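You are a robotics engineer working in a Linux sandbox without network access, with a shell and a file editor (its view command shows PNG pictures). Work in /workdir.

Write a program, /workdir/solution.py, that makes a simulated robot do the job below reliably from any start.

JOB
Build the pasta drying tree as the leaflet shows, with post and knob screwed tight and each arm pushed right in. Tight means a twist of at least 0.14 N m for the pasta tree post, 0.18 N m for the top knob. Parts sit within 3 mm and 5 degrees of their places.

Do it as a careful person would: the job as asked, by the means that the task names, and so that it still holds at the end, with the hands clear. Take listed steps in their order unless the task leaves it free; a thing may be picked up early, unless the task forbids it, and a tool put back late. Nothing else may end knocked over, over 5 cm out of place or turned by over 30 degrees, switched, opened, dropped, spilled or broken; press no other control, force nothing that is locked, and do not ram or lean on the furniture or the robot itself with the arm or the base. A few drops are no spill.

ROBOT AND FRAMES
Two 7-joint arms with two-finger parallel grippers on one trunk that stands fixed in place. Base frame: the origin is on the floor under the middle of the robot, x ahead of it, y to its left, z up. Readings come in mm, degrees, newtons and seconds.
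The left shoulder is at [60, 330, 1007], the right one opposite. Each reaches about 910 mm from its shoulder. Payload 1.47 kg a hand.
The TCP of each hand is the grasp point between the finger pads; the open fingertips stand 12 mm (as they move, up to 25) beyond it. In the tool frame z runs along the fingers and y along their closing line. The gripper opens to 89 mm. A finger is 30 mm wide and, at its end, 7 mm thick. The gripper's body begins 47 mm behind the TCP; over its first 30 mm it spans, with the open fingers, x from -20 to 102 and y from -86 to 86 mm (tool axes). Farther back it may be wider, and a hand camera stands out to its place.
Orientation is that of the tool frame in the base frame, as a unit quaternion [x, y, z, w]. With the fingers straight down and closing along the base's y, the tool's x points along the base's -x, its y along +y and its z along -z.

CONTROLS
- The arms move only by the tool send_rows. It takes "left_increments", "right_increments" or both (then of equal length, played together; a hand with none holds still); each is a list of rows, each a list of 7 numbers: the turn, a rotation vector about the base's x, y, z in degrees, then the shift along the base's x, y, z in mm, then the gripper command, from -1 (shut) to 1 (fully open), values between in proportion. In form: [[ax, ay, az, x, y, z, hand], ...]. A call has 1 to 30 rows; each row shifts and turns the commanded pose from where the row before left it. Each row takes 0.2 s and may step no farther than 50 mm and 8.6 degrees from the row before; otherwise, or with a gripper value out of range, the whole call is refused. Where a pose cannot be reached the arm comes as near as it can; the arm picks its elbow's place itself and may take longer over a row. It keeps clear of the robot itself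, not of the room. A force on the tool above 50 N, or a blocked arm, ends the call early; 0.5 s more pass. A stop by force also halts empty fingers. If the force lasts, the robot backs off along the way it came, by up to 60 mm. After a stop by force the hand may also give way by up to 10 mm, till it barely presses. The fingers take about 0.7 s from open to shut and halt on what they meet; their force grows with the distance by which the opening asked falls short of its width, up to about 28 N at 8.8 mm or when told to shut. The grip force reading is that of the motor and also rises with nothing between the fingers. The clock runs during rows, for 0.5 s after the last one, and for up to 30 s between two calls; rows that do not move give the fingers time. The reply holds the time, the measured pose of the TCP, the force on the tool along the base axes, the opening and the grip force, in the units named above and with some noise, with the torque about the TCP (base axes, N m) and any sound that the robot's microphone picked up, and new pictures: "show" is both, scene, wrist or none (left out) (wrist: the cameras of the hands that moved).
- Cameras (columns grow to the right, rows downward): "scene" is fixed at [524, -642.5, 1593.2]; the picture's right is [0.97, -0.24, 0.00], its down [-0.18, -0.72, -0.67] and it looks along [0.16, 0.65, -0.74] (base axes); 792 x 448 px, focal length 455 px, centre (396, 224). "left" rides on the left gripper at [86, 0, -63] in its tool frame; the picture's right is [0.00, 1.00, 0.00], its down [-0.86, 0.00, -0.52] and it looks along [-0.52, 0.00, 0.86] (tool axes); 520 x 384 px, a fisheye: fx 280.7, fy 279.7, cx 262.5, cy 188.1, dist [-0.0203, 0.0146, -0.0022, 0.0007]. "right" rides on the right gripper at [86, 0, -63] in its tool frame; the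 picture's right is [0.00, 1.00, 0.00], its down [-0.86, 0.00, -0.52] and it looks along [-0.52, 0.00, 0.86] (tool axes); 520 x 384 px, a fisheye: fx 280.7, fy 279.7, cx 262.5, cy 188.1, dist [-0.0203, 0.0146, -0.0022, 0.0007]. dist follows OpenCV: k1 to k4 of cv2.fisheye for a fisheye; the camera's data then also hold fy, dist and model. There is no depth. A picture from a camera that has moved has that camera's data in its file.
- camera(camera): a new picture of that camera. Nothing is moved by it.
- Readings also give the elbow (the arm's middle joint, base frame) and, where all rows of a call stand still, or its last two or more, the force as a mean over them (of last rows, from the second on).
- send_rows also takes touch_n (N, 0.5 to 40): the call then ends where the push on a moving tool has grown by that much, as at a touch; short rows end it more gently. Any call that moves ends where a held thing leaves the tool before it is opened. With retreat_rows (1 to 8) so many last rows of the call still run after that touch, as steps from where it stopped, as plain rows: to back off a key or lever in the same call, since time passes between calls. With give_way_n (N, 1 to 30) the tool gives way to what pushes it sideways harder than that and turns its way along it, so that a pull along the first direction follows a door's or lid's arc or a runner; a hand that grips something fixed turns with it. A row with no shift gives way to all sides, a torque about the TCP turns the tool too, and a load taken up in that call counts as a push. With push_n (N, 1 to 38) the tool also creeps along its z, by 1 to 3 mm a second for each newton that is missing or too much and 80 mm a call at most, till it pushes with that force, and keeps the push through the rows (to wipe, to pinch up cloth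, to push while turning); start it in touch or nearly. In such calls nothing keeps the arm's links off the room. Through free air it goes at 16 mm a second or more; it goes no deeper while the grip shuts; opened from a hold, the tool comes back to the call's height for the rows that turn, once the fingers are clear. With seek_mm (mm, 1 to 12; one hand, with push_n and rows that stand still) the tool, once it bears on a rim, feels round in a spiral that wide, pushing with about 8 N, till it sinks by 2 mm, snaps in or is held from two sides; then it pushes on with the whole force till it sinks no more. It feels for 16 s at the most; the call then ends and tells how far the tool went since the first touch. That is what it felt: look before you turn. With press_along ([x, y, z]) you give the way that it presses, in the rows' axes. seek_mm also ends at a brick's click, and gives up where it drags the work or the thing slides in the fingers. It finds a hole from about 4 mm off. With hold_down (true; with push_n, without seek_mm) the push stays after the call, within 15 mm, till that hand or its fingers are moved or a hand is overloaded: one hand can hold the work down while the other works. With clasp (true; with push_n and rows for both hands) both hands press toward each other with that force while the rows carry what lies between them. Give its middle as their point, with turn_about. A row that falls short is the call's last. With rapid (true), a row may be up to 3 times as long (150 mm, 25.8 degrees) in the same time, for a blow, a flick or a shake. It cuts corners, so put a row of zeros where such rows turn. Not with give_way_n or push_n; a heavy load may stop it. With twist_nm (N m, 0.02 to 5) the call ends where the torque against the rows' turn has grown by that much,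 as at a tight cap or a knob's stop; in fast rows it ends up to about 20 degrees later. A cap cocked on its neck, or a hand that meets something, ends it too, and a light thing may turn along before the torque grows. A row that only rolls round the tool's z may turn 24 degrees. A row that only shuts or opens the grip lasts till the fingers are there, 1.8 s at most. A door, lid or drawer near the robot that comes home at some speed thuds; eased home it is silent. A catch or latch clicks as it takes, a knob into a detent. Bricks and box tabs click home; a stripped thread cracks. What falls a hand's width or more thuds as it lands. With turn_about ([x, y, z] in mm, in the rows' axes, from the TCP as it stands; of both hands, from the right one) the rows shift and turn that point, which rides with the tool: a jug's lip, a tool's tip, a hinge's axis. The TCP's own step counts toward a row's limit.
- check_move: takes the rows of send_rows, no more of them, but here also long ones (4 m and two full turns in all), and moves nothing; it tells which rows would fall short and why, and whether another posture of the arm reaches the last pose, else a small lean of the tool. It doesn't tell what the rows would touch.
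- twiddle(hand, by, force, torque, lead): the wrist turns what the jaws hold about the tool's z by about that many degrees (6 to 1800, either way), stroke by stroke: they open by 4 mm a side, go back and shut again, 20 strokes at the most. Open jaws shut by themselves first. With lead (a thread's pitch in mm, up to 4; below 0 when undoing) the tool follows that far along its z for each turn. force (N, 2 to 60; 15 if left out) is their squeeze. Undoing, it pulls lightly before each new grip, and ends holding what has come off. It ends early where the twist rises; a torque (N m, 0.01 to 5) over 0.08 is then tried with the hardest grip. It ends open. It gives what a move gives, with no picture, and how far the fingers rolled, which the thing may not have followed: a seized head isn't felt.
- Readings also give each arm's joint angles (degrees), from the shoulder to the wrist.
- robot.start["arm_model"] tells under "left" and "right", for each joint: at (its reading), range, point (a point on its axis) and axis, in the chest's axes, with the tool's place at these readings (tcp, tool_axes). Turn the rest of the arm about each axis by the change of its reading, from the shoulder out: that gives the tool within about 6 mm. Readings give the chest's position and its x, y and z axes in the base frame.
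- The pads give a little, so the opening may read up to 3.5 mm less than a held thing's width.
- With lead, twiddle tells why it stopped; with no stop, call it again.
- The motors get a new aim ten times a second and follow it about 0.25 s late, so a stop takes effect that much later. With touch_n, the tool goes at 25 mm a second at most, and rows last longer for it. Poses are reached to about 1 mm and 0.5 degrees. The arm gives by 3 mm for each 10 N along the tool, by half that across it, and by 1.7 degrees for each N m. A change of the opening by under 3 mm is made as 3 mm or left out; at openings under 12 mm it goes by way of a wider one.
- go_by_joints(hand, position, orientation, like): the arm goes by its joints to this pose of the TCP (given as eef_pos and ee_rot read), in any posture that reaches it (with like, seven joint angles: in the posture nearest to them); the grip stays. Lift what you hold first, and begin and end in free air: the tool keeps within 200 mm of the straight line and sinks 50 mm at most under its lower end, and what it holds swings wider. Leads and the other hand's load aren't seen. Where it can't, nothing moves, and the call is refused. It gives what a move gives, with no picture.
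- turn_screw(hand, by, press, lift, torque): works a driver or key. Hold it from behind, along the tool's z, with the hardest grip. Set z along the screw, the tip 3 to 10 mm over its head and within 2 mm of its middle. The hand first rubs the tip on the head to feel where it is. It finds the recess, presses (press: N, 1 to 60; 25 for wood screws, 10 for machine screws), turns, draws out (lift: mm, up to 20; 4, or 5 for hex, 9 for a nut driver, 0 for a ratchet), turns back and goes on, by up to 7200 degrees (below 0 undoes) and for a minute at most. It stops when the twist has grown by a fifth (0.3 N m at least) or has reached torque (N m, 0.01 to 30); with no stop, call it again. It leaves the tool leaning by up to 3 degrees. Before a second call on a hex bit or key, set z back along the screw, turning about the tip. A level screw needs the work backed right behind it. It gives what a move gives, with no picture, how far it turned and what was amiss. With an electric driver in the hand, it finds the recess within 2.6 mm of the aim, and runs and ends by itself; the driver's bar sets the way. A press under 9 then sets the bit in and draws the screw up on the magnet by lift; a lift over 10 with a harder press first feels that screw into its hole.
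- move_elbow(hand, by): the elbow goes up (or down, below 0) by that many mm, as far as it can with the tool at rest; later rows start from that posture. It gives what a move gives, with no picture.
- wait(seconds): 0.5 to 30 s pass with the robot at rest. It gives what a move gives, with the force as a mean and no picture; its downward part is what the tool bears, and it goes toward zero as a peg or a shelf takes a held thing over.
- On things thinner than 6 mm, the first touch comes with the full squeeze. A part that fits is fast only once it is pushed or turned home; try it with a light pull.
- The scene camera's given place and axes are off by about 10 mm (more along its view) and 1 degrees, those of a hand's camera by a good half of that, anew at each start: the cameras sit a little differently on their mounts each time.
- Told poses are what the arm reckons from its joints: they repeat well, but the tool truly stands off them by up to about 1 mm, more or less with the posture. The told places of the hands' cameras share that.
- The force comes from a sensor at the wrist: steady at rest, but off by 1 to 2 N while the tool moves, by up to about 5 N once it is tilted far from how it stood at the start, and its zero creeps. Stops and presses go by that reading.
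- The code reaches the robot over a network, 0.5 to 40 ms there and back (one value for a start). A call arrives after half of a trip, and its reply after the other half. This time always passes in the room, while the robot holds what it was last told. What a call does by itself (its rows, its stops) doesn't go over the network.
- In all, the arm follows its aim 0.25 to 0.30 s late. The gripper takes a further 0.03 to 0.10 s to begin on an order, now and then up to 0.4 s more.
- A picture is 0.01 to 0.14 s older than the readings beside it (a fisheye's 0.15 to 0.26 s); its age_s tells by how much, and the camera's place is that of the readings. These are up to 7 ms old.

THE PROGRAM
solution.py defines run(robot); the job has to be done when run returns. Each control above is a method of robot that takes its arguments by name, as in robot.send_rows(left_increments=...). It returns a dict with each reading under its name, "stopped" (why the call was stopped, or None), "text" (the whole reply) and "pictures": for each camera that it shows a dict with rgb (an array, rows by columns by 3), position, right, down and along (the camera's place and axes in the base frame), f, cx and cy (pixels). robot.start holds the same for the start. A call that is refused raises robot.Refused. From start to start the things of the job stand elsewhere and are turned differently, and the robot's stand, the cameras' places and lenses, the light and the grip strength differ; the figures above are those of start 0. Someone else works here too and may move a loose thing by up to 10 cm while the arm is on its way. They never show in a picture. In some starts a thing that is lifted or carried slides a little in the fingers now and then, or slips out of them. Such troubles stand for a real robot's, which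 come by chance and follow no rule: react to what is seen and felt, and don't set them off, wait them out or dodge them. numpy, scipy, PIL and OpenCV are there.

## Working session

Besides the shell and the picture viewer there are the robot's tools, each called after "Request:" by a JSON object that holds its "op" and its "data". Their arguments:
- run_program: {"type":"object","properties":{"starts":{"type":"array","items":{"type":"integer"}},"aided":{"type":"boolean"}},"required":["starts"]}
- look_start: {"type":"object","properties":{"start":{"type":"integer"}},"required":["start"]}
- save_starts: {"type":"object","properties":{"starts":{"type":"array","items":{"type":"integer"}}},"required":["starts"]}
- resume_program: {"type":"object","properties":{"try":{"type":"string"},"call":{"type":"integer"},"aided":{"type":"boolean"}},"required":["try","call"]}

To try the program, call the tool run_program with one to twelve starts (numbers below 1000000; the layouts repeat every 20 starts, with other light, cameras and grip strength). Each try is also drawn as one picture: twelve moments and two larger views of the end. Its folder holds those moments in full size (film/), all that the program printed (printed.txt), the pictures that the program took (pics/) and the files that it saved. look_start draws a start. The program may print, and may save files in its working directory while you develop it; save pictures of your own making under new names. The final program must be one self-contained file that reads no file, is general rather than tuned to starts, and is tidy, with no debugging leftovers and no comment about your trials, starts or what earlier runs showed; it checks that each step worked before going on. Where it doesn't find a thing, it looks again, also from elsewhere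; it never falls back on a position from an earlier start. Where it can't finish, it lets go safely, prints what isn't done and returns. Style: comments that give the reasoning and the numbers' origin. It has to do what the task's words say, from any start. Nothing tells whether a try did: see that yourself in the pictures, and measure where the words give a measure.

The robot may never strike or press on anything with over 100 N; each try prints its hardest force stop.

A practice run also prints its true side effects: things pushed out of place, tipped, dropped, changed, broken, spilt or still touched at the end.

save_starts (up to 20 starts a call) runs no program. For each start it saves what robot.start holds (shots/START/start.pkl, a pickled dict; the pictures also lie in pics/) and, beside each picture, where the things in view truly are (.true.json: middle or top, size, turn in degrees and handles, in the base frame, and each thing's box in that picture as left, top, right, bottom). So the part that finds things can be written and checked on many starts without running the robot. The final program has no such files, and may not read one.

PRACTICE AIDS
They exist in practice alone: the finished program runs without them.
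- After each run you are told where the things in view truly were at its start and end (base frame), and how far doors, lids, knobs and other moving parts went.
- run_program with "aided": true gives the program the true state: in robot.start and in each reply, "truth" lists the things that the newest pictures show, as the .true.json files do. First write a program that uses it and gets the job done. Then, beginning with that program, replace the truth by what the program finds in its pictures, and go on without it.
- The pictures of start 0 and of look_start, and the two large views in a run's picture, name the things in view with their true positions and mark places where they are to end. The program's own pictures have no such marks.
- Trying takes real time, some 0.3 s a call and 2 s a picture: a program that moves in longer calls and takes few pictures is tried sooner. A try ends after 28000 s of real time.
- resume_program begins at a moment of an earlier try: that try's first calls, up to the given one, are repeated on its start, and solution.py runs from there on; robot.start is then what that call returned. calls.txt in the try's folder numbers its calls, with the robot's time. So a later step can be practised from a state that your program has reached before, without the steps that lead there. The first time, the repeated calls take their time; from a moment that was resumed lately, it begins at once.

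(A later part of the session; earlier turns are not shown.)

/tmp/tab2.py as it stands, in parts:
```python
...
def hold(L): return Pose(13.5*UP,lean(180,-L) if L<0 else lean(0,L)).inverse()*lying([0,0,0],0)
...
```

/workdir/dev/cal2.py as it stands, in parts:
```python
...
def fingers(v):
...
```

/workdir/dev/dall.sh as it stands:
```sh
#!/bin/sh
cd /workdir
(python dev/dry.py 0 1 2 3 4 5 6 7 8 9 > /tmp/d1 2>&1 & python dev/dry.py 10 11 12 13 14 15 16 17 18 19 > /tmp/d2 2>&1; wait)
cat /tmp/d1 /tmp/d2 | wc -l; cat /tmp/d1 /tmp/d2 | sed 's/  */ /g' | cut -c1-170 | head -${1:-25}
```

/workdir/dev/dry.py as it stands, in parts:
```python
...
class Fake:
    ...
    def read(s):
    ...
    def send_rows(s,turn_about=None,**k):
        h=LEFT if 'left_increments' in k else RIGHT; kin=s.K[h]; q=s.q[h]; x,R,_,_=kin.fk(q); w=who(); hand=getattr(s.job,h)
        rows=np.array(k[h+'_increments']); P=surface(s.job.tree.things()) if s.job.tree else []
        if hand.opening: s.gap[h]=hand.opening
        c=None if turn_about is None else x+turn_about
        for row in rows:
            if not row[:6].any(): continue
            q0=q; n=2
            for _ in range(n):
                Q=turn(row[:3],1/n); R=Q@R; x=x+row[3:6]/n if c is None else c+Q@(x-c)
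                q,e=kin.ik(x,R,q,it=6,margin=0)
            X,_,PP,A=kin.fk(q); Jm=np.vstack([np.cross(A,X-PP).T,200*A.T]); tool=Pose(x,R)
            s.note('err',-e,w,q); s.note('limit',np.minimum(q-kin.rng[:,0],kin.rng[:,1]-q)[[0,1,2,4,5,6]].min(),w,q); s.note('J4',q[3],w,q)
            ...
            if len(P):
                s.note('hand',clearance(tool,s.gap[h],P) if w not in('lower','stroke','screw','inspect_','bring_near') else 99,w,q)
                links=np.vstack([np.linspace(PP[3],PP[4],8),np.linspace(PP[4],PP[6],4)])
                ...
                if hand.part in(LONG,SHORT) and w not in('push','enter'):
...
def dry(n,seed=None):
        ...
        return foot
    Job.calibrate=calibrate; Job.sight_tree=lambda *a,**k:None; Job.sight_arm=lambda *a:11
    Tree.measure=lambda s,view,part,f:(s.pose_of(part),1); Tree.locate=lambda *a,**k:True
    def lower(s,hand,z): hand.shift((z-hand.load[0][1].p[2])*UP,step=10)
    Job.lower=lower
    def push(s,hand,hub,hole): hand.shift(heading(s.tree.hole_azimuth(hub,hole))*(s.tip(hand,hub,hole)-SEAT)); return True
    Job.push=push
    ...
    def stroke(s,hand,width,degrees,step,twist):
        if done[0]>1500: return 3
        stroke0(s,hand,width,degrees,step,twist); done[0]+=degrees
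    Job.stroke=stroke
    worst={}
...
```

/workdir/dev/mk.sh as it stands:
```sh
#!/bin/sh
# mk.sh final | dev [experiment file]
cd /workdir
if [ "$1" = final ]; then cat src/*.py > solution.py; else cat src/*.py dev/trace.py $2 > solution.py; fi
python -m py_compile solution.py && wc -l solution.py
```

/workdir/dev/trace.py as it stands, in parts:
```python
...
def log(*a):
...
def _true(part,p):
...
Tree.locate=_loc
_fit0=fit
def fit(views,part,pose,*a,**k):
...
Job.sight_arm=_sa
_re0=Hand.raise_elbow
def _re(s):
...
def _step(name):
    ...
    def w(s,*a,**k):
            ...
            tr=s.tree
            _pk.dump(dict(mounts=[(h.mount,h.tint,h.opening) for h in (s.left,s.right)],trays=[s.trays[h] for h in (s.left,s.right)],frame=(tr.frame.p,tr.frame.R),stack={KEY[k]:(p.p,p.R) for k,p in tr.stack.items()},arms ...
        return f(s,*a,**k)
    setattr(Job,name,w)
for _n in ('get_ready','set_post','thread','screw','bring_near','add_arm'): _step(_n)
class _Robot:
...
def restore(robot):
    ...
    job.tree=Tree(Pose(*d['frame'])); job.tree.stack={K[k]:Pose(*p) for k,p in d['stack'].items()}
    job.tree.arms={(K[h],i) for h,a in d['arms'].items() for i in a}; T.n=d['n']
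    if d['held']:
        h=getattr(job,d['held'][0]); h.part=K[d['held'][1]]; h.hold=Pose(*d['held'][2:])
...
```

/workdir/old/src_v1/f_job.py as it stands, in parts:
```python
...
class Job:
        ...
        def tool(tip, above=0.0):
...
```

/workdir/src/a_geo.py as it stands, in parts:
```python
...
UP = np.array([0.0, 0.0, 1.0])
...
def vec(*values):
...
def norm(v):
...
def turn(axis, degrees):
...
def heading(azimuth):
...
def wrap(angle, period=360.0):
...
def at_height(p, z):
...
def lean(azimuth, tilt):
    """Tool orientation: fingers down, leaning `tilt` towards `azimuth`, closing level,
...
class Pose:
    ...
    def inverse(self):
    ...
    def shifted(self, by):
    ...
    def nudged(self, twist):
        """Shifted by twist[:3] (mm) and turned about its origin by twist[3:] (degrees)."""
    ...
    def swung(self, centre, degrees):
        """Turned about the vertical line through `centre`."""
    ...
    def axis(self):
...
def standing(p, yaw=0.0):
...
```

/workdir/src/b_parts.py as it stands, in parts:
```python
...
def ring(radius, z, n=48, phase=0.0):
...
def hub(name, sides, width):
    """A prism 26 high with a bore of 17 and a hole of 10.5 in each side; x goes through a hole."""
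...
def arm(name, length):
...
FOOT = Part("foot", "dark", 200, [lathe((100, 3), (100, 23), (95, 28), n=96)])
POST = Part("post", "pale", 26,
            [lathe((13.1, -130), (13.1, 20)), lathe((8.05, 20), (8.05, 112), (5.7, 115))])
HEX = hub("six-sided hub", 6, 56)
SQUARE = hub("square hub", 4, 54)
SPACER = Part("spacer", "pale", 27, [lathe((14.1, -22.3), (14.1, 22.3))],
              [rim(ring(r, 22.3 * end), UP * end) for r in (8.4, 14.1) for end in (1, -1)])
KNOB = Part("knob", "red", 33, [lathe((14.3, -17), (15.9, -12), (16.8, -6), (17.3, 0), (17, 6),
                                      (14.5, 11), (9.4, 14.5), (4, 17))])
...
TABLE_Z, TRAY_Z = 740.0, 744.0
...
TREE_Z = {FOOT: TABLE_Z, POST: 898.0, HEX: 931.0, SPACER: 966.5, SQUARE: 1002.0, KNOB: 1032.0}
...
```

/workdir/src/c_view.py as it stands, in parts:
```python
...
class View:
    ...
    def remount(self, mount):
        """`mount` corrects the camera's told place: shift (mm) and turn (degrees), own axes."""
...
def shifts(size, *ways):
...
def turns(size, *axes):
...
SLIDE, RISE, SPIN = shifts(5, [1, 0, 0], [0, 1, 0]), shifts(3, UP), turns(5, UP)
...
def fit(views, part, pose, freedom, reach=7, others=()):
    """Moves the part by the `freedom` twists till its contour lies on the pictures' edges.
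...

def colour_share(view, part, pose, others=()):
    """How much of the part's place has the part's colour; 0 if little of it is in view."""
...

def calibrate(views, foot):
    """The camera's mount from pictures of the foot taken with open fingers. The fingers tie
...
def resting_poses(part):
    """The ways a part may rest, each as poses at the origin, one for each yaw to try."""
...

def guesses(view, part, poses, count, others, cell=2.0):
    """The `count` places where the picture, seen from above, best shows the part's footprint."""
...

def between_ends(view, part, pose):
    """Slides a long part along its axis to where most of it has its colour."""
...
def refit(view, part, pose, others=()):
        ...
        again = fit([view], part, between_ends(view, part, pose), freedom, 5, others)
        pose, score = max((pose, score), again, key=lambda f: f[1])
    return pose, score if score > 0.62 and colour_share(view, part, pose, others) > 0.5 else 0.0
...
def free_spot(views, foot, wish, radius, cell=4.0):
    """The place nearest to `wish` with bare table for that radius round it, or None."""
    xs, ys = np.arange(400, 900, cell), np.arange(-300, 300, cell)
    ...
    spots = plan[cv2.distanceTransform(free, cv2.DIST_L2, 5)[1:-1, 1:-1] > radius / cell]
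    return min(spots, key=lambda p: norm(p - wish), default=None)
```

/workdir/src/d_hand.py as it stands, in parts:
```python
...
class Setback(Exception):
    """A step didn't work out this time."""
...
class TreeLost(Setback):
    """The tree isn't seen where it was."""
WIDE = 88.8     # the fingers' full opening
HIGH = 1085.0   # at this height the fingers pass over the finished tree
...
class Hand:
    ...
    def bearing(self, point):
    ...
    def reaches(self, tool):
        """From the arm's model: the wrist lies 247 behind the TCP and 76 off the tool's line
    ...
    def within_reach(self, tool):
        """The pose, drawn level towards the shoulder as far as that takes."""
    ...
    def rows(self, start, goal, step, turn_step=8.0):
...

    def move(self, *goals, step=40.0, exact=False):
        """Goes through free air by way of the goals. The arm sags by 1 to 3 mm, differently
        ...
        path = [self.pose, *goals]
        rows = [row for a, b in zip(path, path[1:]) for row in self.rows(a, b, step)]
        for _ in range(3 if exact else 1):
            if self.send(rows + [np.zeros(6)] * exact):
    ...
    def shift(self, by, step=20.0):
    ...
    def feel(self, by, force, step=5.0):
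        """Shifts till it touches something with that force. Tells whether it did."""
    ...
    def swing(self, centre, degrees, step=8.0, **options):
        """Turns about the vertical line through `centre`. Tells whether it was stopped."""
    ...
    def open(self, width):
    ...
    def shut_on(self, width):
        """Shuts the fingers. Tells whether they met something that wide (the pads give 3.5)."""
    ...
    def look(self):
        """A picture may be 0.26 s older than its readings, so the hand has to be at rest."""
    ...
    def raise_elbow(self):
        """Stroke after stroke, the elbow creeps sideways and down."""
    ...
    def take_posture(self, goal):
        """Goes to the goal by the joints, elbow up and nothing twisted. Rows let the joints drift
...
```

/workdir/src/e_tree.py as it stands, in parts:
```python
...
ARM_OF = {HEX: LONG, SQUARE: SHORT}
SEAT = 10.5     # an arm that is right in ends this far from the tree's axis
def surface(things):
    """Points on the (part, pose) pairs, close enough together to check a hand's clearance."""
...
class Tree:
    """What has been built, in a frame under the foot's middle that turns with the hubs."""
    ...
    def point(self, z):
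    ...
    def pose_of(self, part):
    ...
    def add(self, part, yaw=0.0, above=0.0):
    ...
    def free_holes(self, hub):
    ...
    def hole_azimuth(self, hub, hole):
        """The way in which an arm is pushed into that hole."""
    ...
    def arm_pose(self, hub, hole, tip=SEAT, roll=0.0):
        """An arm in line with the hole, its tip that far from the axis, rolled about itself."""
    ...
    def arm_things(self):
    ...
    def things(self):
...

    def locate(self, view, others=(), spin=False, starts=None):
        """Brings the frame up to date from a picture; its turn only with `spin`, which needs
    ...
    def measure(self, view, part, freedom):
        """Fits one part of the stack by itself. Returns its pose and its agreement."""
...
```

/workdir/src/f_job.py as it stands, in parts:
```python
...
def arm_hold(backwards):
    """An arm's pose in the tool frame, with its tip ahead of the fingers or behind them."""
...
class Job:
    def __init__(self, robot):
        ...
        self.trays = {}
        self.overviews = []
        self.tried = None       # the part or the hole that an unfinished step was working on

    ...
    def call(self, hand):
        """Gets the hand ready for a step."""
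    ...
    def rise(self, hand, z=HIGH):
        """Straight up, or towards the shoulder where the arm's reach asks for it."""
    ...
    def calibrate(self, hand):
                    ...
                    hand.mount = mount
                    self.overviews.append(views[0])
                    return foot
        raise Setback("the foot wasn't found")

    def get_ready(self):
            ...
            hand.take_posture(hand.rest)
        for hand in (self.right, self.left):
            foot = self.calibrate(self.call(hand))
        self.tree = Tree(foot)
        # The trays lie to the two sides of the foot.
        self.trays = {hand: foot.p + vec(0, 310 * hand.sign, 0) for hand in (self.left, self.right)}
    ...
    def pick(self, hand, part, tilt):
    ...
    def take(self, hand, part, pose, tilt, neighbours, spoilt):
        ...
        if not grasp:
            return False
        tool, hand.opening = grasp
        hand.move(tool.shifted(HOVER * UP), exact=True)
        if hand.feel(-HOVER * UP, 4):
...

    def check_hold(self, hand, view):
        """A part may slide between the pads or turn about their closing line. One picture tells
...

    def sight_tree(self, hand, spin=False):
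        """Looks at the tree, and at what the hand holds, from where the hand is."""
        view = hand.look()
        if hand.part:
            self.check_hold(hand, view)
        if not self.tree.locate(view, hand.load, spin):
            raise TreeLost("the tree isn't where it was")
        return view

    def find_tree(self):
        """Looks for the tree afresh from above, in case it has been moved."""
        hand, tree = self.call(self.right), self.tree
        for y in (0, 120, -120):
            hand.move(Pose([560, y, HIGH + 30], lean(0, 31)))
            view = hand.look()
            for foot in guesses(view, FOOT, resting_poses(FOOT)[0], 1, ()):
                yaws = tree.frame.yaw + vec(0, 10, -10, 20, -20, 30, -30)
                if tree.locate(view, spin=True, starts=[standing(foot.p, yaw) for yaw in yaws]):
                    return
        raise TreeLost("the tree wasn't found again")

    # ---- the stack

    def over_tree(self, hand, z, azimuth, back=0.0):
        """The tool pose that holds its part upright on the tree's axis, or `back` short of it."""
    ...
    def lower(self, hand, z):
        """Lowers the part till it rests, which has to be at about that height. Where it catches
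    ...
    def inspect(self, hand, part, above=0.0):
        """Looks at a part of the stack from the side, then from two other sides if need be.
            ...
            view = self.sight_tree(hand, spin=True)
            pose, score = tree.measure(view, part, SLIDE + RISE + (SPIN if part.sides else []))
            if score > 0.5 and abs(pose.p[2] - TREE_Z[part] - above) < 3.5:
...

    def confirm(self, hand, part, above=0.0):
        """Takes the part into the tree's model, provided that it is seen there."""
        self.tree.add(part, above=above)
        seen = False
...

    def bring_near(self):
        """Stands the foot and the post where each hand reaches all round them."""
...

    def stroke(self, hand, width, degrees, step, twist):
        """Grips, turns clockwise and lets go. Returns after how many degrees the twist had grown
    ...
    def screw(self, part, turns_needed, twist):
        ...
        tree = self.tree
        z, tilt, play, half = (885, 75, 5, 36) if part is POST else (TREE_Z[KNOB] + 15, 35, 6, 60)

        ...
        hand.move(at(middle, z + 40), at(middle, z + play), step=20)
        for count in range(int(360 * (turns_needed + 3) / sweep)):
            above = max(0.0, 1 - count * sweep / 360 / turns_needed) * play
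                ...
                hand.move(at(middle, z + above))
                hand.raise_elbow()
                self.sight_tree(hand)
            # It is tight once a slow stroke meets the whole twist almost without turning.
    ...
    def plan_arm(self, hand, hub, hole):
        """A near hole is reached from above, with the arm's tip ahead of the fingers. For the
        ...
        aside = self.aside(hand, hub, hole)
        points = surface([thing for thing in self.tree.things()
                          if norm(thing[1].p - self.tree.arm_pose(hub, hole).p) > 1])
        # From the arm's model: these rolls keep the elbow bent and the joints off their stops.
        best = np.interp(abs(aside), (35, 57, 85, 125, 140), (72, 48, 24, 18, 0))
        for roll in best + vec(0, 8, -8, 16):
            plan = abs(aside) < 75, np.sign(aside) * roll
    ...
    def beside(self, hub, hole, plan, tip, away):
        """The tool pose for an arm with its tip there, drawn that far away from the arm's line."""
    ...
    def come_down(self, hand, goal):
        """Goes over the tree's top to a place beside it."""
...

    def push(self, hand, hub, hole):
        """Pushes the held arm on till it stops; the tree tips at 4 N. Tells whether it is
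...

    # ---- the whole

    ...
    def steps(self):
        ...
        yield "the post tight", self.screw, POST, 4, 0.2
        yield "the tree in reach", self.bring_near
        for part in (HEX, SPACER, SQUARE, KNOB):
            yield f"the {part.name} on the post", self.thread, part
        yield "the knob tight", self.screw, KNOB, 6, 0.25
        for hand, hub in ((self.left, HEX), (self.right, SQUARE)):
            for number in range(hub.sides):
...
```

```bash
cd /workdir && cp -r src old/src_v4 && cat > /tmp/ed.py <<'EOF'
import re
def sub(path, old, new):
    s=open(path).read(); assert s.count(old)==1,(path,old,s.count(old)); open(path,'w').write(s.replace(old,new))
def cut(path, start, end, new):
    s=open(path).read(); assert s.count(start)==1,(start,s.count(start)); i=s.index(start); j=len(s) if end is None else s.index(end,i); open(path,'w').write(s[:i]+new+s[j:])
E='/workdir/src/e_tree.py'; F='/workdir/src/f_job.py'; D='/workdir/src/d_hand.py'; C='/workdir/src/c_view.py'
EOF
cat > /tmp/e1.py <<'EOF'
exec(open('/tmp/ed.py').read())
cut(E,'    def locate(',None,'''    def besides(self, pose):
        """All of the tree but the part that is there."""
        return [thing for thing in self.things() if norm(thing[1].p - pose.p) > 1]

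    def locate(self, view, others=(), spin=False):
        """Brings the frame up to date from a picture; its turn only with `spin`, which needs
        a good view of the upper hub. Tells whether the tree was seen there."""
        hubs = [hub for hub in (SQUARE, HEX) if spin and hub in self.stack]
        shape, others = self.shape(self.stack), self.arm_things() + list(others)
        frame, score = fit([view], shape, self.frame, SLIDE, 11, others)
        # From close by, a few mm are more pixels than a fit spans.
        for start in [frame.shifted(6 * heading(a)) for a in range(0, 360, 60) if score < 0.7]:
            frame, score = best((frame, score), fit([view], shape, start, SLIDE, 11, others))
        before, self.frame = self.frame, frame
        if hubs:
            frame = frame.swung(frame.p, self.turn_of(view, hubs[0]))
            frame, score = fit([view], shape, frame, SLIDE, 5, others)
        self.frame = frame if score > 0.5 else before
        return score > 0.5

    def turn_of(self, view, hub):
        """By how much the hub is seen to be turned from its pose in the model; 0 if unclear."""
        pose = self.pose_of(hub)
        others = self.besides(pose)
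        seen, score = fit([view], hub, pose, SLIDE + SPIN, 7, others)
        for start in [pose.swung(pose.p, a) for a in (10, -10, 20, -20, 30, -30) if score < 0.7]:
            seen, score = best((seen, score), fit([view], hub, start, SLIDE + SPIN, 7, others))
        return wrap(seen.yaw - pose.yaw, 360 / hub.sides) if score > 0.5 else 0.0

    def height_of(self, view, part):
        """The height at which a part of the stack is seen, or None."""
        others = self.besides(self.pose_of(part))
        pose, score = fit([view], part, self.pose_of(part), RISE, 7, others)
        return pose.p[2] if score > 0.5 and colour_share(view, part, pose, others) > 0.5 else None

    def tip_of(self, view, hub, hole):
        """How far from the axis the tip of the hole's arm is, going by its outer end, or None if
        no arm is seen. The play in the hole lets an arm droop by about 2 degrees."""
        part, seated = ARM_OF[hub], self.arm_pose(hub, hole)
        others, side = self.besides(seated), seated.R[:, 1]
        drooped = seated.nudged(np.r_[-0.03 * part.length / 2 * UP, -2 * side])
        freedom = shifts(5, seated.axis) + shifts(2, side) + turns(1, UP)
        pose, score = best(*(fit([view], part, drooped.shifted(-out * seated.axis), freedom, 7, others)
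                             for out in (0, 7, 14)))
        if score < 0.55 or colour_share(view, part, pose, others) < 0.5:
            return None
        return SEAT + (seated.p - pose.p) @ seated.axis

''')
sub(C,'''def colour_share(''','''def best(*fits):
    return max(fits, key=lambda pose_and_score: pose_and_score[1])


def colour_share(''')
sub(C,'pose, score = max((pose, score), again, key=lambda f: f[1])','pose, score = best((pose, score), again)')
s=open(C).read(); i=s.index('def guesses'); j=s.index('def between_ends'); open(C,'w').write(s[:i]+re.sub(r'\bbest\b(?! shows)','scores',s[i:j])+s[j:])
sub(D,'for _ in range(3 if exact else 1):','for _ in range(4 if exact else 1):')

cut(F,'    def check_hold(','    # ---- the stack','''    def sight_tree(self, hand, spin=False):
        """Looks at the tree from where the hand is."""
        view = hand.look()
        if not self.tree.locate(view, hand.load, spin):
            raise TreeLost("the tree isn't where it was")
        return view

    def find_tree(self):
        """Looks for the tree afresh from above, in case it has been moved."""
        hand, tree = self.call(self.right), self.tree
        for y in (0, 120, -120):
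            hand.move(Pose([560, y, HIGH + 30], lean(0, 31)))
            view, before = hand.look(), tree.frame
            for foot in guesses(view, FOOT, resting_poses(FOOT)[0], 1, ()):
                tree.frame = Pose(foot.p, before.R)
                if tree.locate(view, spin=True):
                    return
                tree.frame = before
        raise TreeLost("the tree wasn't found again")

''')
cut(F,'            pose, score = tree.measure(view, part','        return False\n\n    def confirm','''            for hub in {HEX, SQUARE} & set(tree.stack):
                tree.add(hub, tree.pose_of(hub).yaw + tree.turn_of(view, hub))
            z = tree.height_of(view, part)
            if z and abs(z - TREE_Z[part] - above) < 3:
                return True
''')
sub(F,'''    def confirm(self, hand, part, above=0.0):
        """Takes the part into the tree's model, provided that it is seen there."""
        self.tree.add(part, above=above)''','''    def confirm(self, hand, part, above=0.0, yaw=0.0):
        """Takes the part into the tree's model, provided that it is seen there."""
        self.tree.add(part, yaw, above)''')
sub(F,'''        self.overviews = []
''','''        self.spot = None        # where the tree is to stand
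''')
sub(F,'''                    self.overviews.append(views[0])
                    return foot''','''                    views[0].remount(mount)
                    return foot, views[0]''')
sub(F,'''        for hand in (self.right, self.left):
            foot = self.calibrate(self.call(hand))
        self.tree = Tree(foot)
''','''        _, from_right = self.calibrate(self.call(self.right))
        foot, from_left = self.calibrate(self.call(self.left))
        self.tree = Tree(foot)
        # From the arm's model: about here each hand reaches all round the tree.
        self.spot = free_spot([from_right, from_left], foot.p, vec(640, 40, TABLE_Z), 115)
''')
sub(C,'''    """The place nearest to `wish` with bare table for that radius round it, or None."""''','''    """The place nearest to `wish` with bare table for that radius round it, else the foot's."""''')
sub(C,'default=None)','default=foot)')
cut(F,'    def bring_near(','    def stroke(','''    def place_tree(self):
        """Stands the tree on its spot, with a hole of each hub pointing straight away from the
        robot: then none lies right behind the post for either shoulder."""
        tree = self.tree
        skew = wrap(tree.pose_of(SQUARE).yaw, 90) if SQUARE in tree.stack else 0
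        if norm(self.spot - tree.frame.p) < 12 and abs(skew) < 4:
            return
        # It is lifted by its top: the knob, or the post's thin part.
        part, z, width = (KNOB, TREE_Z[KNOB] + 15, KNOB.width) if KNOB in tree.stack else (POST, 1000, 16)
        hand = self.call(min(self.left, self.right, key=lambda h: norm(h.shoulder - tree.frame.p)))
        azimuth = hand.bearing(tree.frame.p) + skew / 2
        self.grip_stack(hand, z, azimuth, width)
        hand.shift(12 * UP, step=4)
        tree.frame, azimuth = standing(self.spot, tree.frame.yaw - skew), azimuth - skew
        hand.move(Pose(tree.point(z + 12), lean(azimuth, 35)), step=8, turn_step=2)
        hand.move(Pose(tree.point(z - 1), lean(azimuth, 35)), step=2, exact=True)
        hand.open(width + 28)
        if not self.inspect(hand, part):
            raise Setback("the tree isn't seen at its new place")

    def grip_stack(self, hand, z, azimuth, width):
        """Takes hold of the stack at that height, from above."""
        def at(height, back=0.0):
            return Pose(self.tree.point(height) - back * heading(azimuth), lean(azimuth, 35))

        hand.opening = width + 28
        hand.move(at(HIGH + 10, 60), at(z + 45, 60))
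        self.sight_tree(hand)
        hand.move(at(z + 45), at(z), step=20, exact=True)
        if not hand.shut_on(width):
            raise Setback("the fingers missed the tree")

    def thread(self, part):
        """Puts a hub, the spacer or the knob on the post."""
        hand, tree = self.call(self.right), self.tree
        above = 6 if part is KNOB else 0        # the knob first rests on the stud's thread
        yaw = wrap(tree.pose_of(HEX).yaw, 30) if part is SQUARE else 0
        if self.tried is part and self.confirm(hand, part, above, yaw):
            return
        # The six-sided hub goes far down the post, which must pass the palm.
        self.pick(hand, part, {HEX: 56, SPACER: 40}.get(part, 35))
        z = TREE_Z[POST] + 130 - part.low + 10      # the post's stud ends 130 over its middle
        azimuth = hand.bearing(tree.frame.p)
        if part.sides:
            azimuth += wrap(yaw - (self.over_tree(hand, z, azimuth) * hand.hold).yaw, 360 / part.sides)
        stand_off = Pose(self.over_tree(hand, z + 10, azimuth, back=70).p, lean(azimuth, 35))
        self.rise(hand, stand_off.p[2] + 10)
        hand.move(stand_off, step=30)
        self.sight_tree(hand)
        self.tried = part
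        hand.move(self.over_tree(hand, z, azimuth), step=20, exact=True)
        self.lower(hand, TREE_Z[part] + above)
        hand.open(part.width + 20)
        if not self.confirm(hand, part, above, yaw):
            raise Setback(f"the {part.name} isn't seen on the post")

    def align_hubs(self):
        """The square hub turns freely till the knob is tight. Two of its faces have to be parallel
        to two of the other hub's, which recurs every 30 degrees."""
        tree = self.tree
        for _ in range(3):
            yaw = tree.pose_of(SQUARE).yaw
            skew = wrap(yaw - tree.pose_of(HEX).yaw, 30)
            if abs(skew) < 2.5:
                return
            hand = self.call(self.right)
            ahead = hand.bearing(tree.frame.p)
            self.grip_stack(hand, TREE_Z[SQUARE] + 19, ahead + wrap(yaw - ahead, 90), SQUARE.width)
            hand.swing(tree.frame.p, -skew, step=1.0)
            hand.open(SQUARE.width + 20)
            tree.add(SQUARE, yaw - skew)
            self.inspect(hand, SQUARE)
        raise Setback("the hubs aren't in line")

''')
sub(D,'def move(self, *goals, step=40.0, exact=False):','def move(self, *goals, step=40.0, turn_step=8.0, exact=False):')
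sub(D,'for row in self.rows(a, b, step)]','for row in self.rows(a, b, step, turn_step)]')
cut(F,'        z, tilt, play, half =','        for count in range(int(360','''        z, play, half = (885, 5, 36) if part is POST else (TREE_Z[KNOB] + 15, 6, 60)

        def at(azimuth, height):
            return Pose(tree.point(height), lean(azimuth, tilt))

        # The post needs a nearly level hand. On the knob, the more upright the hand, the more of
        # a stroke is left to its last joint, and the better it keeps to the axis.
        options = []
        for tilt in (75,) if part is POST else (10, 15, 20, 25, 30, 35):
            for hand in (self.left, self.right):
                ahead = hand.bearing(tree.frame.p)
                span = [ahead + a for a in range(-half, half + 1, 4)
                        if hand.reaches(at(ahead + a, z + play + 20))]
                options.append((span, hand, tilt))
        span, hand, tilt = max(options, key=lambda option: len(option[0]))
        if len(span) < 8:
            raise Setback(f"the {part.name} can't be reached")
        start, sweep, middle = span[-1], np.ptp(span), np.mean(span)
        stand_off = at(middle, z + 40).shifted(-70 * heading(middle))
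        self.call(hand)
        hand.opening = part.width + 24
        if part is POST:
            hand.take_posture(hand.level_rest)
        hand.move(stand_off)
        self.sight_tree(hand)
        hand.move(at(middle, z + 40), at(middle, z + play), step=20)
''')
sub(F,'''                hand.raise_elbow()
                self.sight_tree(hand)''','''                hand.raise_elbow()
                self.sight_tree(hand, spin=True)''')
sub(F,'''        points = surface([thing for thing in self.tree.things()
                          if norm(thing[1].p - self.tree.arm_pose(hub, hole).p) > 1])''','''        points = surface(self.tree.besides(self.tree.arm_pose(hub, hole)))''')
sub(F,'''        best = np.interp(abs(aside), (35, 57, 85, 125, 140), (72, 48, 24, 18, 0))
        for roll in best + vec(0, 8, -8, 16):''','''        for roll in np.interp(abs(aside), (35, 57, 85, 125, 140), (72, 48, 24, 18, 0)) + vec(0, 8, -8, 16):''')
cut(F,'    def push(','    # ---- the whole','''    def push(self, hand, hub, hole, step):
        """Pushes the held arm on till it stops; the tree tips at 4 N. Tells whether it is
        well inside the hub."""
        way = heading(self.tree.hole_azimuth(hub, hole))
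        for _ in range(3):
            touched = hand.feel(way * (self.tip(hand, hub, hole) - SEAT + 6), 3, step)
            tip = self.tip(hand, hub, hole)
            if not SEAT + 2 < tip < hub.width / 2 - 4:      # else it is in the hole and rubs
                break
        return touched and tip < hub.width / 2 - 8

    def enter(self, hand, hub, hole, roll):
        """Feels the held arm into the hole. It slides in from within about 1 mm, and from a little
        more above if it can dip between the pads. The tries lie on rings round that aim."""
        tree, clear = self.tree, hub.width / 2 + 4
        way = heading(tree.hole_azimuth(hub, hole))
        side = np.cross(UP, way)
        aim = tree.arm_pose(hub, hole, clear, roll).shifted(1.2 * np.cos(np.radians(roll)) * UP)
        for above, aside, _ in [(0, 0, 0), *ring(1.5, 0, 6), *ring(2.8, 0, 12)]:
            hand.move(aim.shifted(aside * side + above * UP) * hand.hold.inverse(), step=10, exact=True)
            if self.push(hand, hub, hole, 1.5):
                return
            hand.shift(-way * (clear - self.tip(hand, hub, hole)), step=4)
        hand.shift(-way * 15)
        raise Setback(f"a {hand.part.name} didn't go in")

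    def push_home(self, hand, hub, hole, plan, tip):
        """An arm that went in askew binds short of the hole's floor. A fresh grip frees it for
        the last push. The hand then leaves along its fingers."""
        part = ARM_OF[hub]
        hand.open(26)
        hand.move(self.beside(hub, hole, plan, tip, 0).shifted(-UP), step=10, exact=True)
        if hand.shut_on(part.width):
            hand.part, hand.hold = part, arm_hold(plan[0])
            self.push(hand, hub, hole, 0.8)
        hand.open(30)
        hand.move(self.beside(hub, hole, plan, SEAT + 1, 40), step=15)
        hand.move(self.beside(hub, hole, plan, 40, 110), step=30)

    def sight_arm(self, hand, hub, hole):
        """Looks straight down on an arm, so that its droop doesn't count. Returns how far its tip
        is from the axis, or None if there is no arm."""
        tree = self.tree
        azimuth = hand.bearing(tree.frame.p)
        self.rise(hand, HIGH + 30)
        upright = Pose(at_height(hand.pose.p, HIGH + 30), lean(azimuth, 31))
        lookout = tree.point(HIGH + 5) - 80 * heading(tree.hole_azimuth(hub, hole)) - 80 * heading(azimuth)
        hand.opening = WIDE
        hand.move(hand.within_reach(upright), hand.within_reach(Pose(lookout, upright.R)))
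        return tree.tip_of(self.sight_tree(hand, spin=True), hub, hole)

    def add_arm(self, hand, hub):
        """The farthest free hole comes first, so that no arm is in the hand's way."""
        tree, part = self.tree, ARM_OF[hub]
        self.call(hand)
        hole, tip, limit = self.tried, None, SEAT + 2.5
        if hole is None:
            hole = min(tree.free_holes(hub), key=lambda h: abs(self.aside(hand, hub, h)))
        else:
            tip = self.sight_arm(hand, hub, hole)
        backwards, roll = plan = self.plan_arm(hand, hub, hole)
        if tip is None:
            tree.arms.discard((hub, hole))
            self.pick(hand, part, 25 if backwards else 35)
            if backwards:
                hand.hold = hand.hold * Pose([0, 0, 0], turn([1, 0, 0], 180))
            # From here the camera sees the hub past the fingers.
            self.come_down(hand, self.beside(hub, hole, plan, -part.length / 2 - 25 if backwards else 40, 130))
            self.sight_tree(hand)
            self.tried = hole
            hand.move(self.beside(hub, hole, plan, 50, 35), self.beside(hub, hole, plan, 42, 0), step=25)
            self.enter(hand, hub, hole, roll)
            tip = self.tip(hand, hub, hole)
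        else:
            hand.opening, limit = 26, SEAT + 4
            self.come_down(hand, self.beside(hub, hole, plan, 40, 110))
            hand.move(self.beside(hub, hole, plan, tip, 40), step=25)
        hand.origin = None
        tree.arms.add((hub, hole))
        self.push_home(hand, hub, hole, plan, tip)
        tip = self.sight_arm(hand, hub, hole)
        if tip is None or tip > limit:
            raise Setback(f"a {part.name} isn't seen to be right in")

''')
sub(F,'''        yield "the tree in reach", self.bring_near''','''        yield "the tree in reach", self.place_tree''')
sub(F,'''        yield "the knob tight", self.screw, KNOB, 6, 0.25
''','''        yield "the hubs in line", self.align_hubs
        yield "the knob tight", self.screw, KNOB, 6, 0.25
        yield "the tree turned for the arms", self.place_tree
''')
T='/workdir/dev/trace.py'
cut(T,'_fit0=fit','_re0=Hand.raise','''_ho0=Tree.height_of
def _ho(s,view,part):
    r=_ho0(s,view,part); x=_true(part,s.pose_of(part).p); log('   height',part.name,r and float(r),'true',x and x['centre'][2],'hub yaw err',*['%.1f'%wrap(s.pose_of(h).yaw-_true(h,s.frame.p)['yaw'],30) for h in (HEX,SQUARE) if h in s.stack and _true(h,s.frame.p)]); return r
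Tree.height_of=_ho
_sa0=Tree.tip_of
def _sa(s,view,hub,hole):
    part=ARM_OF[hub]; r=_sa0(s,view,hub,hole); x=_true(part,s.arm_pose(hub,hole).p); h=_true(hub,s.frame.p)
    log('   ARM tip',r if r is None else float(r),'true',x and h and norm((vec(*x['centre'])-h['centre'])[:2])-part.length/2); return r
Tree.tip_of=_sa
''')
sub(T,"over=[(v.picture,v.tool.p,v.tool.R,v.gap) for v in s.overviews] if name=='bring_near' else None","spot=s.spot")
sub(T,"'bring_near','add_arm')","'place_tree','align_hubs','add_arm')")
sub(T,"T.n=d['n']\n","T.n=d['n']; job.spot=d.get('spot',job.tree.frame.p)\n")
R='/workdir/dev/dry.py'
sub(R,"        return foot\n","        return foot,None\n")
sub(R,"Job.sight_tree=lambda *a,**k:None; Job.sight_arm=lambda *a:11","Job.sight_tree=lambda *a,**k:None; Tree.tip_of=lambda *a:11")
sub(R,"Tree.measure=lambda s,view,part,f:(s.pose_of(part),1);","Tree.height_of=lambda s,view,part:s.pose_of(part).p[2]; Tree.turn_of=lambda *a:0;")
sub(R,"def push(s,hand,hub,hole):","def push(s,hand,hub,hole,step):")
sub(R,"'inspect_','bring_near')","'place_tree','grip_stack','push_home','push','align_hubs')")
sub(R,"if done[0]>1500: return 3","if done[0]>1500:\n            if width==KNOB.width and step<2: s.tree.frame=standing(s.tree.frame.p+[5,5,0],-10)\n            return 3")
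EOF
python /tmp/e1.py && dev/mk.sh dev && time dev/dall.sh 30
```

```text
1612 solution.py
84
1 long arm 1 SETBACK a hole of the six-sided hub can't be reached {'left': array([ 1., -20., -12., 129., 3., 40., -13.]), 'right': array([ 2., -20., -13., 129., 2., 40., 
1 long arm 2 SETBACK a hole of the six-sided hub can't be reached {'left': array([ 1., -20., -12., 129., 3., 40., -13.]), 'right': array([ 2., -20., -13., 129., 2., 40., 
1 long arm 3 SETBACK a hole of the six-sided hub can't be reached {'left': array([ 1., -20., -12., 129., 3., 40., -13.]), 'right': array([ 2., -20., -13., 129., 2., 40., 
1 long arm 4 SETBACK a hole of the six-sided hub can't be reached {'left': array([ 1., -20., -12., 129., 3., 40., -13.]), 'right': array([ 2., -20., -13., 129., 2., 40., 
1 long arm 5 SETBACK a hole of the six-sided hub can't be reached {'left': array([ 1., -20., -12., 129., 3., 40., -13.]), 'right': array([ 2., -20., -13., 129., 2., 40., 
1 long arm 6 SETBACK a hole of the six-sided hub can't be reached {'left': array([ 1., -20., -12., 129., 3., 40., -13.]), 'right': array([ 2., -20., -13., 129., 2., 40., 
2 long arm 1 SETBACK a hole of the six-sided hub can't be reached {'left': array([ 8., -21., -18., 129., -1., 40., -10.]), 'right': array([ 6., -21., -16., 129., 0., 40.,
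2 long arm 2 SETBACK a hole of the six-sided hub can't be reached {'left': array([ 8., -21., -18., 129., -1., 40., -10.]), 'right': array([ 6., -21., -16., 129., 0., 40.,
2 long arm 3 SETBACK a hole of the six-sided hub can't be reached {'left': array([ 8., -21., -18., 129., -1., 40., -10.]), 'right': array([ 6., -21., -16., 129., 0., 40.,
2 long arm 4 SETBACK a hole of the six-sided hub can't be reached {'left': array([ 8., -21., -18., 129., -1., 40., -10.]), 'right': array([ 6., -21., -16., 129., 0., 40.,
2 long arm 5 SETBACK a hole of the six-sided hub can't be reached {'left': array([ 8., -21., -18., 129., -1., 40., -10.]), 'right': array([ 6., -21., -16., 129., 0., 40.,
2 long arm 6 SETBACK a hole of the six-sided hub can't be reached {'left': array([ 8., -21., -18., 129., -1., 40., -10.]), 'right': array([ 6., -21., -16., 129., 0., 40.,
4 long arm 1 | J4 28 push_home [ 49. 73. 12. 28. -86. 85. 18.]
4 long arm 3 SETBACK a hole of the six-sided hub can't be reached {'left': array([ 8., -21., -18., 129., -1., 40., -10.]), 'right': array([ -7., -20., -5., 129., 7., 40.,
4 long arm 4 SETBACK a hole of the six-sided hub can't be reached {'left': array([ 8., -21., -18., 129., -1., 40., -10.]), 'right': array([ -7., -20., -5., 129., 7., 40.,
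4 long arm 5 SETBACK a hole of the six-sided hub can't be reached {'left': array([ 8., -21., -18., 129., -1., 40., -10.]), 'right': array([ -7., -20., -5., 129., 7., 40.,
4 long arm 6 SETBACK a hole of the six-sided hub can't be reached {'left': array([ 8., -21., -18., 129., -1., 40., -10.]), 'right': array([ -7., -20., -5., 129., 7., 40.,
5 finding the foot | sv 8 calibrate [ 62. 23. -45. 120. -76. -12. 88.]
5 long arm 1 SETBACK a hole of the six-sided hub can't be reached {'left': array([ 2., -20., -13., 129., 2., 40., -13.]), 'right': array([-16., -20., 3., 129., 12., 41., 
5 long arm 2 SETBACK a hole of the six-sided hub can't be reached {'left': array([ 2., -20., -13., 129., 2., 40., -13.]), 'right': array([-16., -20., 3., 129., 12., 41., 
5 long arm 3 SETBACK a hole of the six-sided hub can't be reached {'left': array([ 2., -20., -13., 129., 2., 40., -13.]), 'right': array([-16., -20., 3., 129., 12., 41., 
5 long arm 4 SETBACK a hole of the six-sided hub can't be reached {'left': array([ 2., -20., -13., 129., 2., 40., -13.]), 'right': array([-16., -20., 3., 129., 12., 41., 
5 long arm 5 SETBACK a hole of the six-sided hub can't be reached {'left': array([ 2., -20., -13., 129., 2., 40., -13.]), 'right': array([-16., -20., 3., 129., 12., 41., 
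5 long arm 6 SETBACK a hole of the six-sided hub can't be reached {'left': array([ 2., -20., -13., 129., 2., 40., -13.]), 'right': array([-16., -20., 3., 129., 12., 41., 
6 the six-sided hub on the post | limit 8 take [ -22. 35. 25. 117. 134. 23. -167.]
6 long arm 1 SETBACK a hole of the six-sided hub can't be reached {'left': array([ -4., -20., -7., 129., 6., 40., -15.]), 'right': array([ -1., -20., -10., 129., 4., 40.,
6 long arm 2 SETBACK a hole of the six-sided hub can't be reached {'left': array([ -4., -20., -7., 129., 6., 40., -15.]), 'right': array([ -1., -20., -10., 129., 4., 40.,
6 long arm 3 SETBACK a hole of the six-sided hub can't be reached {'left': array([ -4., -20., -7., 129., 6., 40., -15.]), 'right': array([ -1., -20., -10., 129., 4., 40.,
6 long arm 4 SETBACK a hole of the six-sided hub can't be reached {'left': array([ -4., -20., -7., 129., 6., 40., -15.]), 'right': array([ -1., -20., -10., 129., 4., 40.,
6 long arm 5 SETBACK a hole of the six-sided hub can't be reached {'left': array([ -4., -20., -7., 129., 6., 40., -15.]), 'right': array([ -1., -20., -10., 129., 4., 40.,
real	0m49.255s
user	1m34.700s
sys	0m1.496s
```

```bash
cd /workdir && cat > /tmp/e2.py <<'EOF'
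exec(open('/tmp/ed.py').read())
sub(F,'skew = wrap(tree.pose_of(SQUARE).yaw, 90) if SQUARE in tree.stack else 0','skew = wrap(tree.pose_of(HEX).yaw, 180) if HEX in tree.stack else 0')
sub(F,'yaw = wrap(tree.pose_of(HEX).yaw, 30) if part is SQUARE else 0','yaw = tree.pose_of(HEX).yaw if part is SQUARE else 0')
sub(F,'skew = wrap(yaw - tree.pose_of(HEX).yaw, 30)','skew = wrap(yaw - tree.pose_of(HEX).yaw, 90)')
sub(F,'''        to two of the other hub's, which recurs every 30 degrees."""''','''        to two of the other hub's."""''')
sub('/workdir/dev/dry.py','standing(s.tree.frame.p+[5,5,0],-10)','standing(s.tree.frame.p+[5,5,0],s.tree.frame.yaw-10)')
EOF
python /tmp/e2.py && dev/mk.sh dev && dev/dall.sh 30; python dev/dry.py 1 v | awk '/the knob tight/{f=1} f' | head -14
```

```text
1612 solution.py
9
5 finding the foot | sv 8 calibrate [ 62. 23. -45. 120. -76. -12. 88.]
6 the six-sided hub on the post | limit 8 take [ -22. 35. 25. 117. 134. 23. -167.]
8 the post on the foot | limit 9 lower [ 17. 55. 5. 122. -1. -86. -4.]
10 the post on the foot | err -1 rise [ 41. 22. -31. 113. -97. -16. 97.] | sv 7 rise [ 41. 22. -31. 113. -97. -16. 97.]
10 long arm 3 | err -1 park [-59. -4. 82. 110. 4. 40. 0.]
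11 the post on the foot | sv 8 rise [ 43. 22. -32. 112. -97. -17. 97.]
12 the post tight | speed -41 stroke [-28. 68. 47. 99. -64. -28. -3.]
12 the six-sided hub on the post | limit 7 take [ -26. 34. 27. 120. 133. 24. -168.]
14 the post on the foot | sv 10 rise [ 17. 19. -3. 120. -68. -8. 62.]
== the knob tight
      park r [ 540. -420. 1085.] [  2. -20. -13. 129.   2.  40. -13.]
      screw l [ 601.   70. 1087.] [18.  8.  9. 94. -2. 58.  1.]
      screw l [ 664.   40. 1053.] [19. 23.  8. 79. -4. 58.  2.]
      screw l [ 664.   40. 1053.] [ 35.  35.  -5.  59. -15.  78.  67.]
      stroke l [ 664.   40. 1050.] [ 35.  35.  -5.  59. -15.  78.  67.]
      stroke l [ 664.   40. 1050.] [ 25.  24.   4.  78. -10.  60.  26.]
      stroke l [ 664.   40. 1050.] [ 13.  25.  14.  78.   2.  59. -22.]
      stroke l [ 664.   40. 1050.] [  7.  36.  22.  60.   5.  77. -63.]
      stroke l [ 664.   40. 1053.] [  7.  36.  22.  59.   5.  77. -62.]
      screw l [ 664.   40. 1053.] [19. 23.  9. 79. -4. 58.  2.]
      screw l [ 664.   40. 1053.] [ 35.  35.  -5.  59. -15.  78.  67.]
      stroke l [ 664.   40. 1050.] [ 35.  35.  -5.  59. -15.  78.  67.]
      stroke l [ 664.   40. 1050.] [ 25.  24.   4.  78. -10.  60.  26.]Exception ignored on flushing sys.stdout:
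BrokenPipeError: [Errno 32] Broken pipe
```

Request:
{"op": "run_program", "data": {"starts": [2,3], "aided": true}}

```text
start 2: the program ran to its end; ended at 1928 s after 1494 calls; force stops 0; side effects: none; picture: runs/033_start2/film.png
truly, at the start (base frame, mm): pasta tree foot middle [689.0, 38.0, 761.0], turned -92.0 degrees; six-sided hub middle [595.0, -165.0, 757.0], turned -90.0 degrees; long drying arm middle [679.0, 480.0, 761.0], turned 4.0 degrees; long drying arm middle [682.0, 445.0, 761.0], turned 4.0 degrees; long drying arm middle [685.0, 410.0, 761.0], turned 4.0 degrees; long drying arm middle [687.0, 375.0, 761.0], turned 4.0 degrees; long drying arm middle [690.0, 341.0, 761.0], turned 4.0 degrees; long drying arm middle [692.0, 306.0, 761.0], turned 4.0 degrees; square hub middle [695.0, -165.0, 757.0], turned -90.0 degrees; short drying arm middle [630.0, -261.0, 761.0], turned 0.0 degrees; short drying arm middle [630.0, -296.0, 761.0], turned 0.0 degrees; short drying arm middle [630.0, -331.0, 761.0], turned 0.0 degrees; short drying arm middle [630.0, -366.0, 761.0], turned 0.0 degrees; spacer sleeve middle [790.0, -165.0, 766.0], turned -90.0 degrees; pasta tree post middle [696.0, 260.0, 766.0], turned -86.0 degrees; top knob middle [790.0, -255.0, 761.0], turned -90.0 degrees
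truly, at the end (base frame, mm): pasta tree foot middle [642.0, 40.0, 761.0], turned -75.0 degrees; six-sided hub middle [642.0, 40.0, 931.0], turned -61.0 degrees; long drying arm middle [536.0, 42.0, 928.0], turned -1.0 degrees; long drying arm middle [592.0, 133.0, 928.0], turned -62.0 degrees; long drying arm middle [588.0, -51.0, 928.0], turned 59.0 degrees; long drying arm middle [699.0, 130.0, 928.0], turned -122.0 degrees; long drying arm middle [691.0, -54.0, 928.0], turned -63.0 degrees; long drying arm middle [748.0, 38.0, 928.0], turned -1.0 degrees; square hub middle [642.0, 40.0, 1002.0], turned -90.0 degrees; short drying arm middle [721.0, 41.0, 999.0], turned 1.0 degrees; short drying arm middle [644.0, 118.0, 999.0], turned 89.0 degrees; short drying arm middle [642.0, -39.0, 1000.0], turned 90.0 degrees; short drying arm middle [564.0, 39.0, 999.0], turned 0.0 degrees; spacer sleeve middle [642.0, 40.0, 967.0], turned -71.0 degrees; pasta tree post middle [642.0, 40.0, 898.0], turned -94.0 degrees; top knob middle [642.0, 40.0, 1032.0], turned -73.0 degrees

start 3: the program ran to its end; ended at 2612 s after 1967 calls; force stops 0; side effects: none; picture: runs/033_start3/film.png
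truly, at the start (base frame, mm): pasta tree foot middle [691.0, 39.0, 761.0], turned 16.0 degrees; six-sided hub middle [589.0, -173.0, 757.0], turned -87.0 degrees; long drying arm middle [687.0, 485.0, 761.0], turned -1.0 degrees; long drying arm middle [686.0, 450.0, 761.0], turned -1.0 degrees; long drying arm middle [686.0, 415.0, 761.0], turned -1.0 degrees; long drying arm middle [685.0, 380.0, 761.0], turned -1.0 degrees; long drying arm middle [685.0, 345.0, 761.0], turned -1.0 degrees; long drying arm middle [684.0, 310.0, 761.0], turned -1.0 degrees; square hub middle [689.0, -167.0, 757.0], turned -87.0 degrees; short drying arm middle [630.0, -266.0, 761.0], turned 3.0 degrees; short drying arm middle [632.0, -301.0, 761.0], turned 3.0 degrees; short drying arm middle [634.0, -336.0, 761.0], turned 3.0 degrees; short drying arm middle [636.0, -371.0, 761.0], turned 3.0 degrees; spacer sleeve middle [784.0, -161.0, 766.0], turned -87.0 degrees; pasta tree post middle [683.0, 264.0, 766.0], turned -91.0 degrees; top knob middle [789.0, -251.0, 761.0], turned -87.0 degrees
truly, at the end (base frame, mm): pasta tree foot middle [645.0, 41.0, 761.0], turned 28.0 degrees; six-sided hub middle [645.0, 41.0, 931.0], turned -61.0 degrees; long drying arm middle [539.0, 43.0, 928.0], turned -1.0 degrees; long drying arm middle [595.0, 135.0, 928.0], turned -63.0 degrees; long drying arm middle [592.0, -50.0, 928.0], turned 60.0 degrees; long drying arm middle [700.0, 132.0, 928.0], turned -122.0 degrees; long drying arm middle [696.0, -52.0, 928.0], turned -62.0 degrees; long drying arm middle [751.0, 39.0, 928.0], turned -2.0 degrees; square hub middle [645.0, 41.0, 1002.0], turned -90.0 degrees; short drying arm middle [724.0, 39.0, 999.0], turned -2.0 degrees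; short drying arm middle [646.0, 120.0, 999.0], turned 89.0 degrees; short drying arm middle [644.0, -37.0, 1000.0], turned 89.0 degrees; short drying arm middle [566.0, 42.0, 999.0], turned 0.0 degrees; spacer sleeve middle [645.0, 41.0, 967.0], turned -68.0 degrees; pasta tree post middle [645.0, 41.0, 898.0], turned -95.0 degrees; top knob middle [645.0, 41.0, 1032.0], turned -76.0 degrees
```

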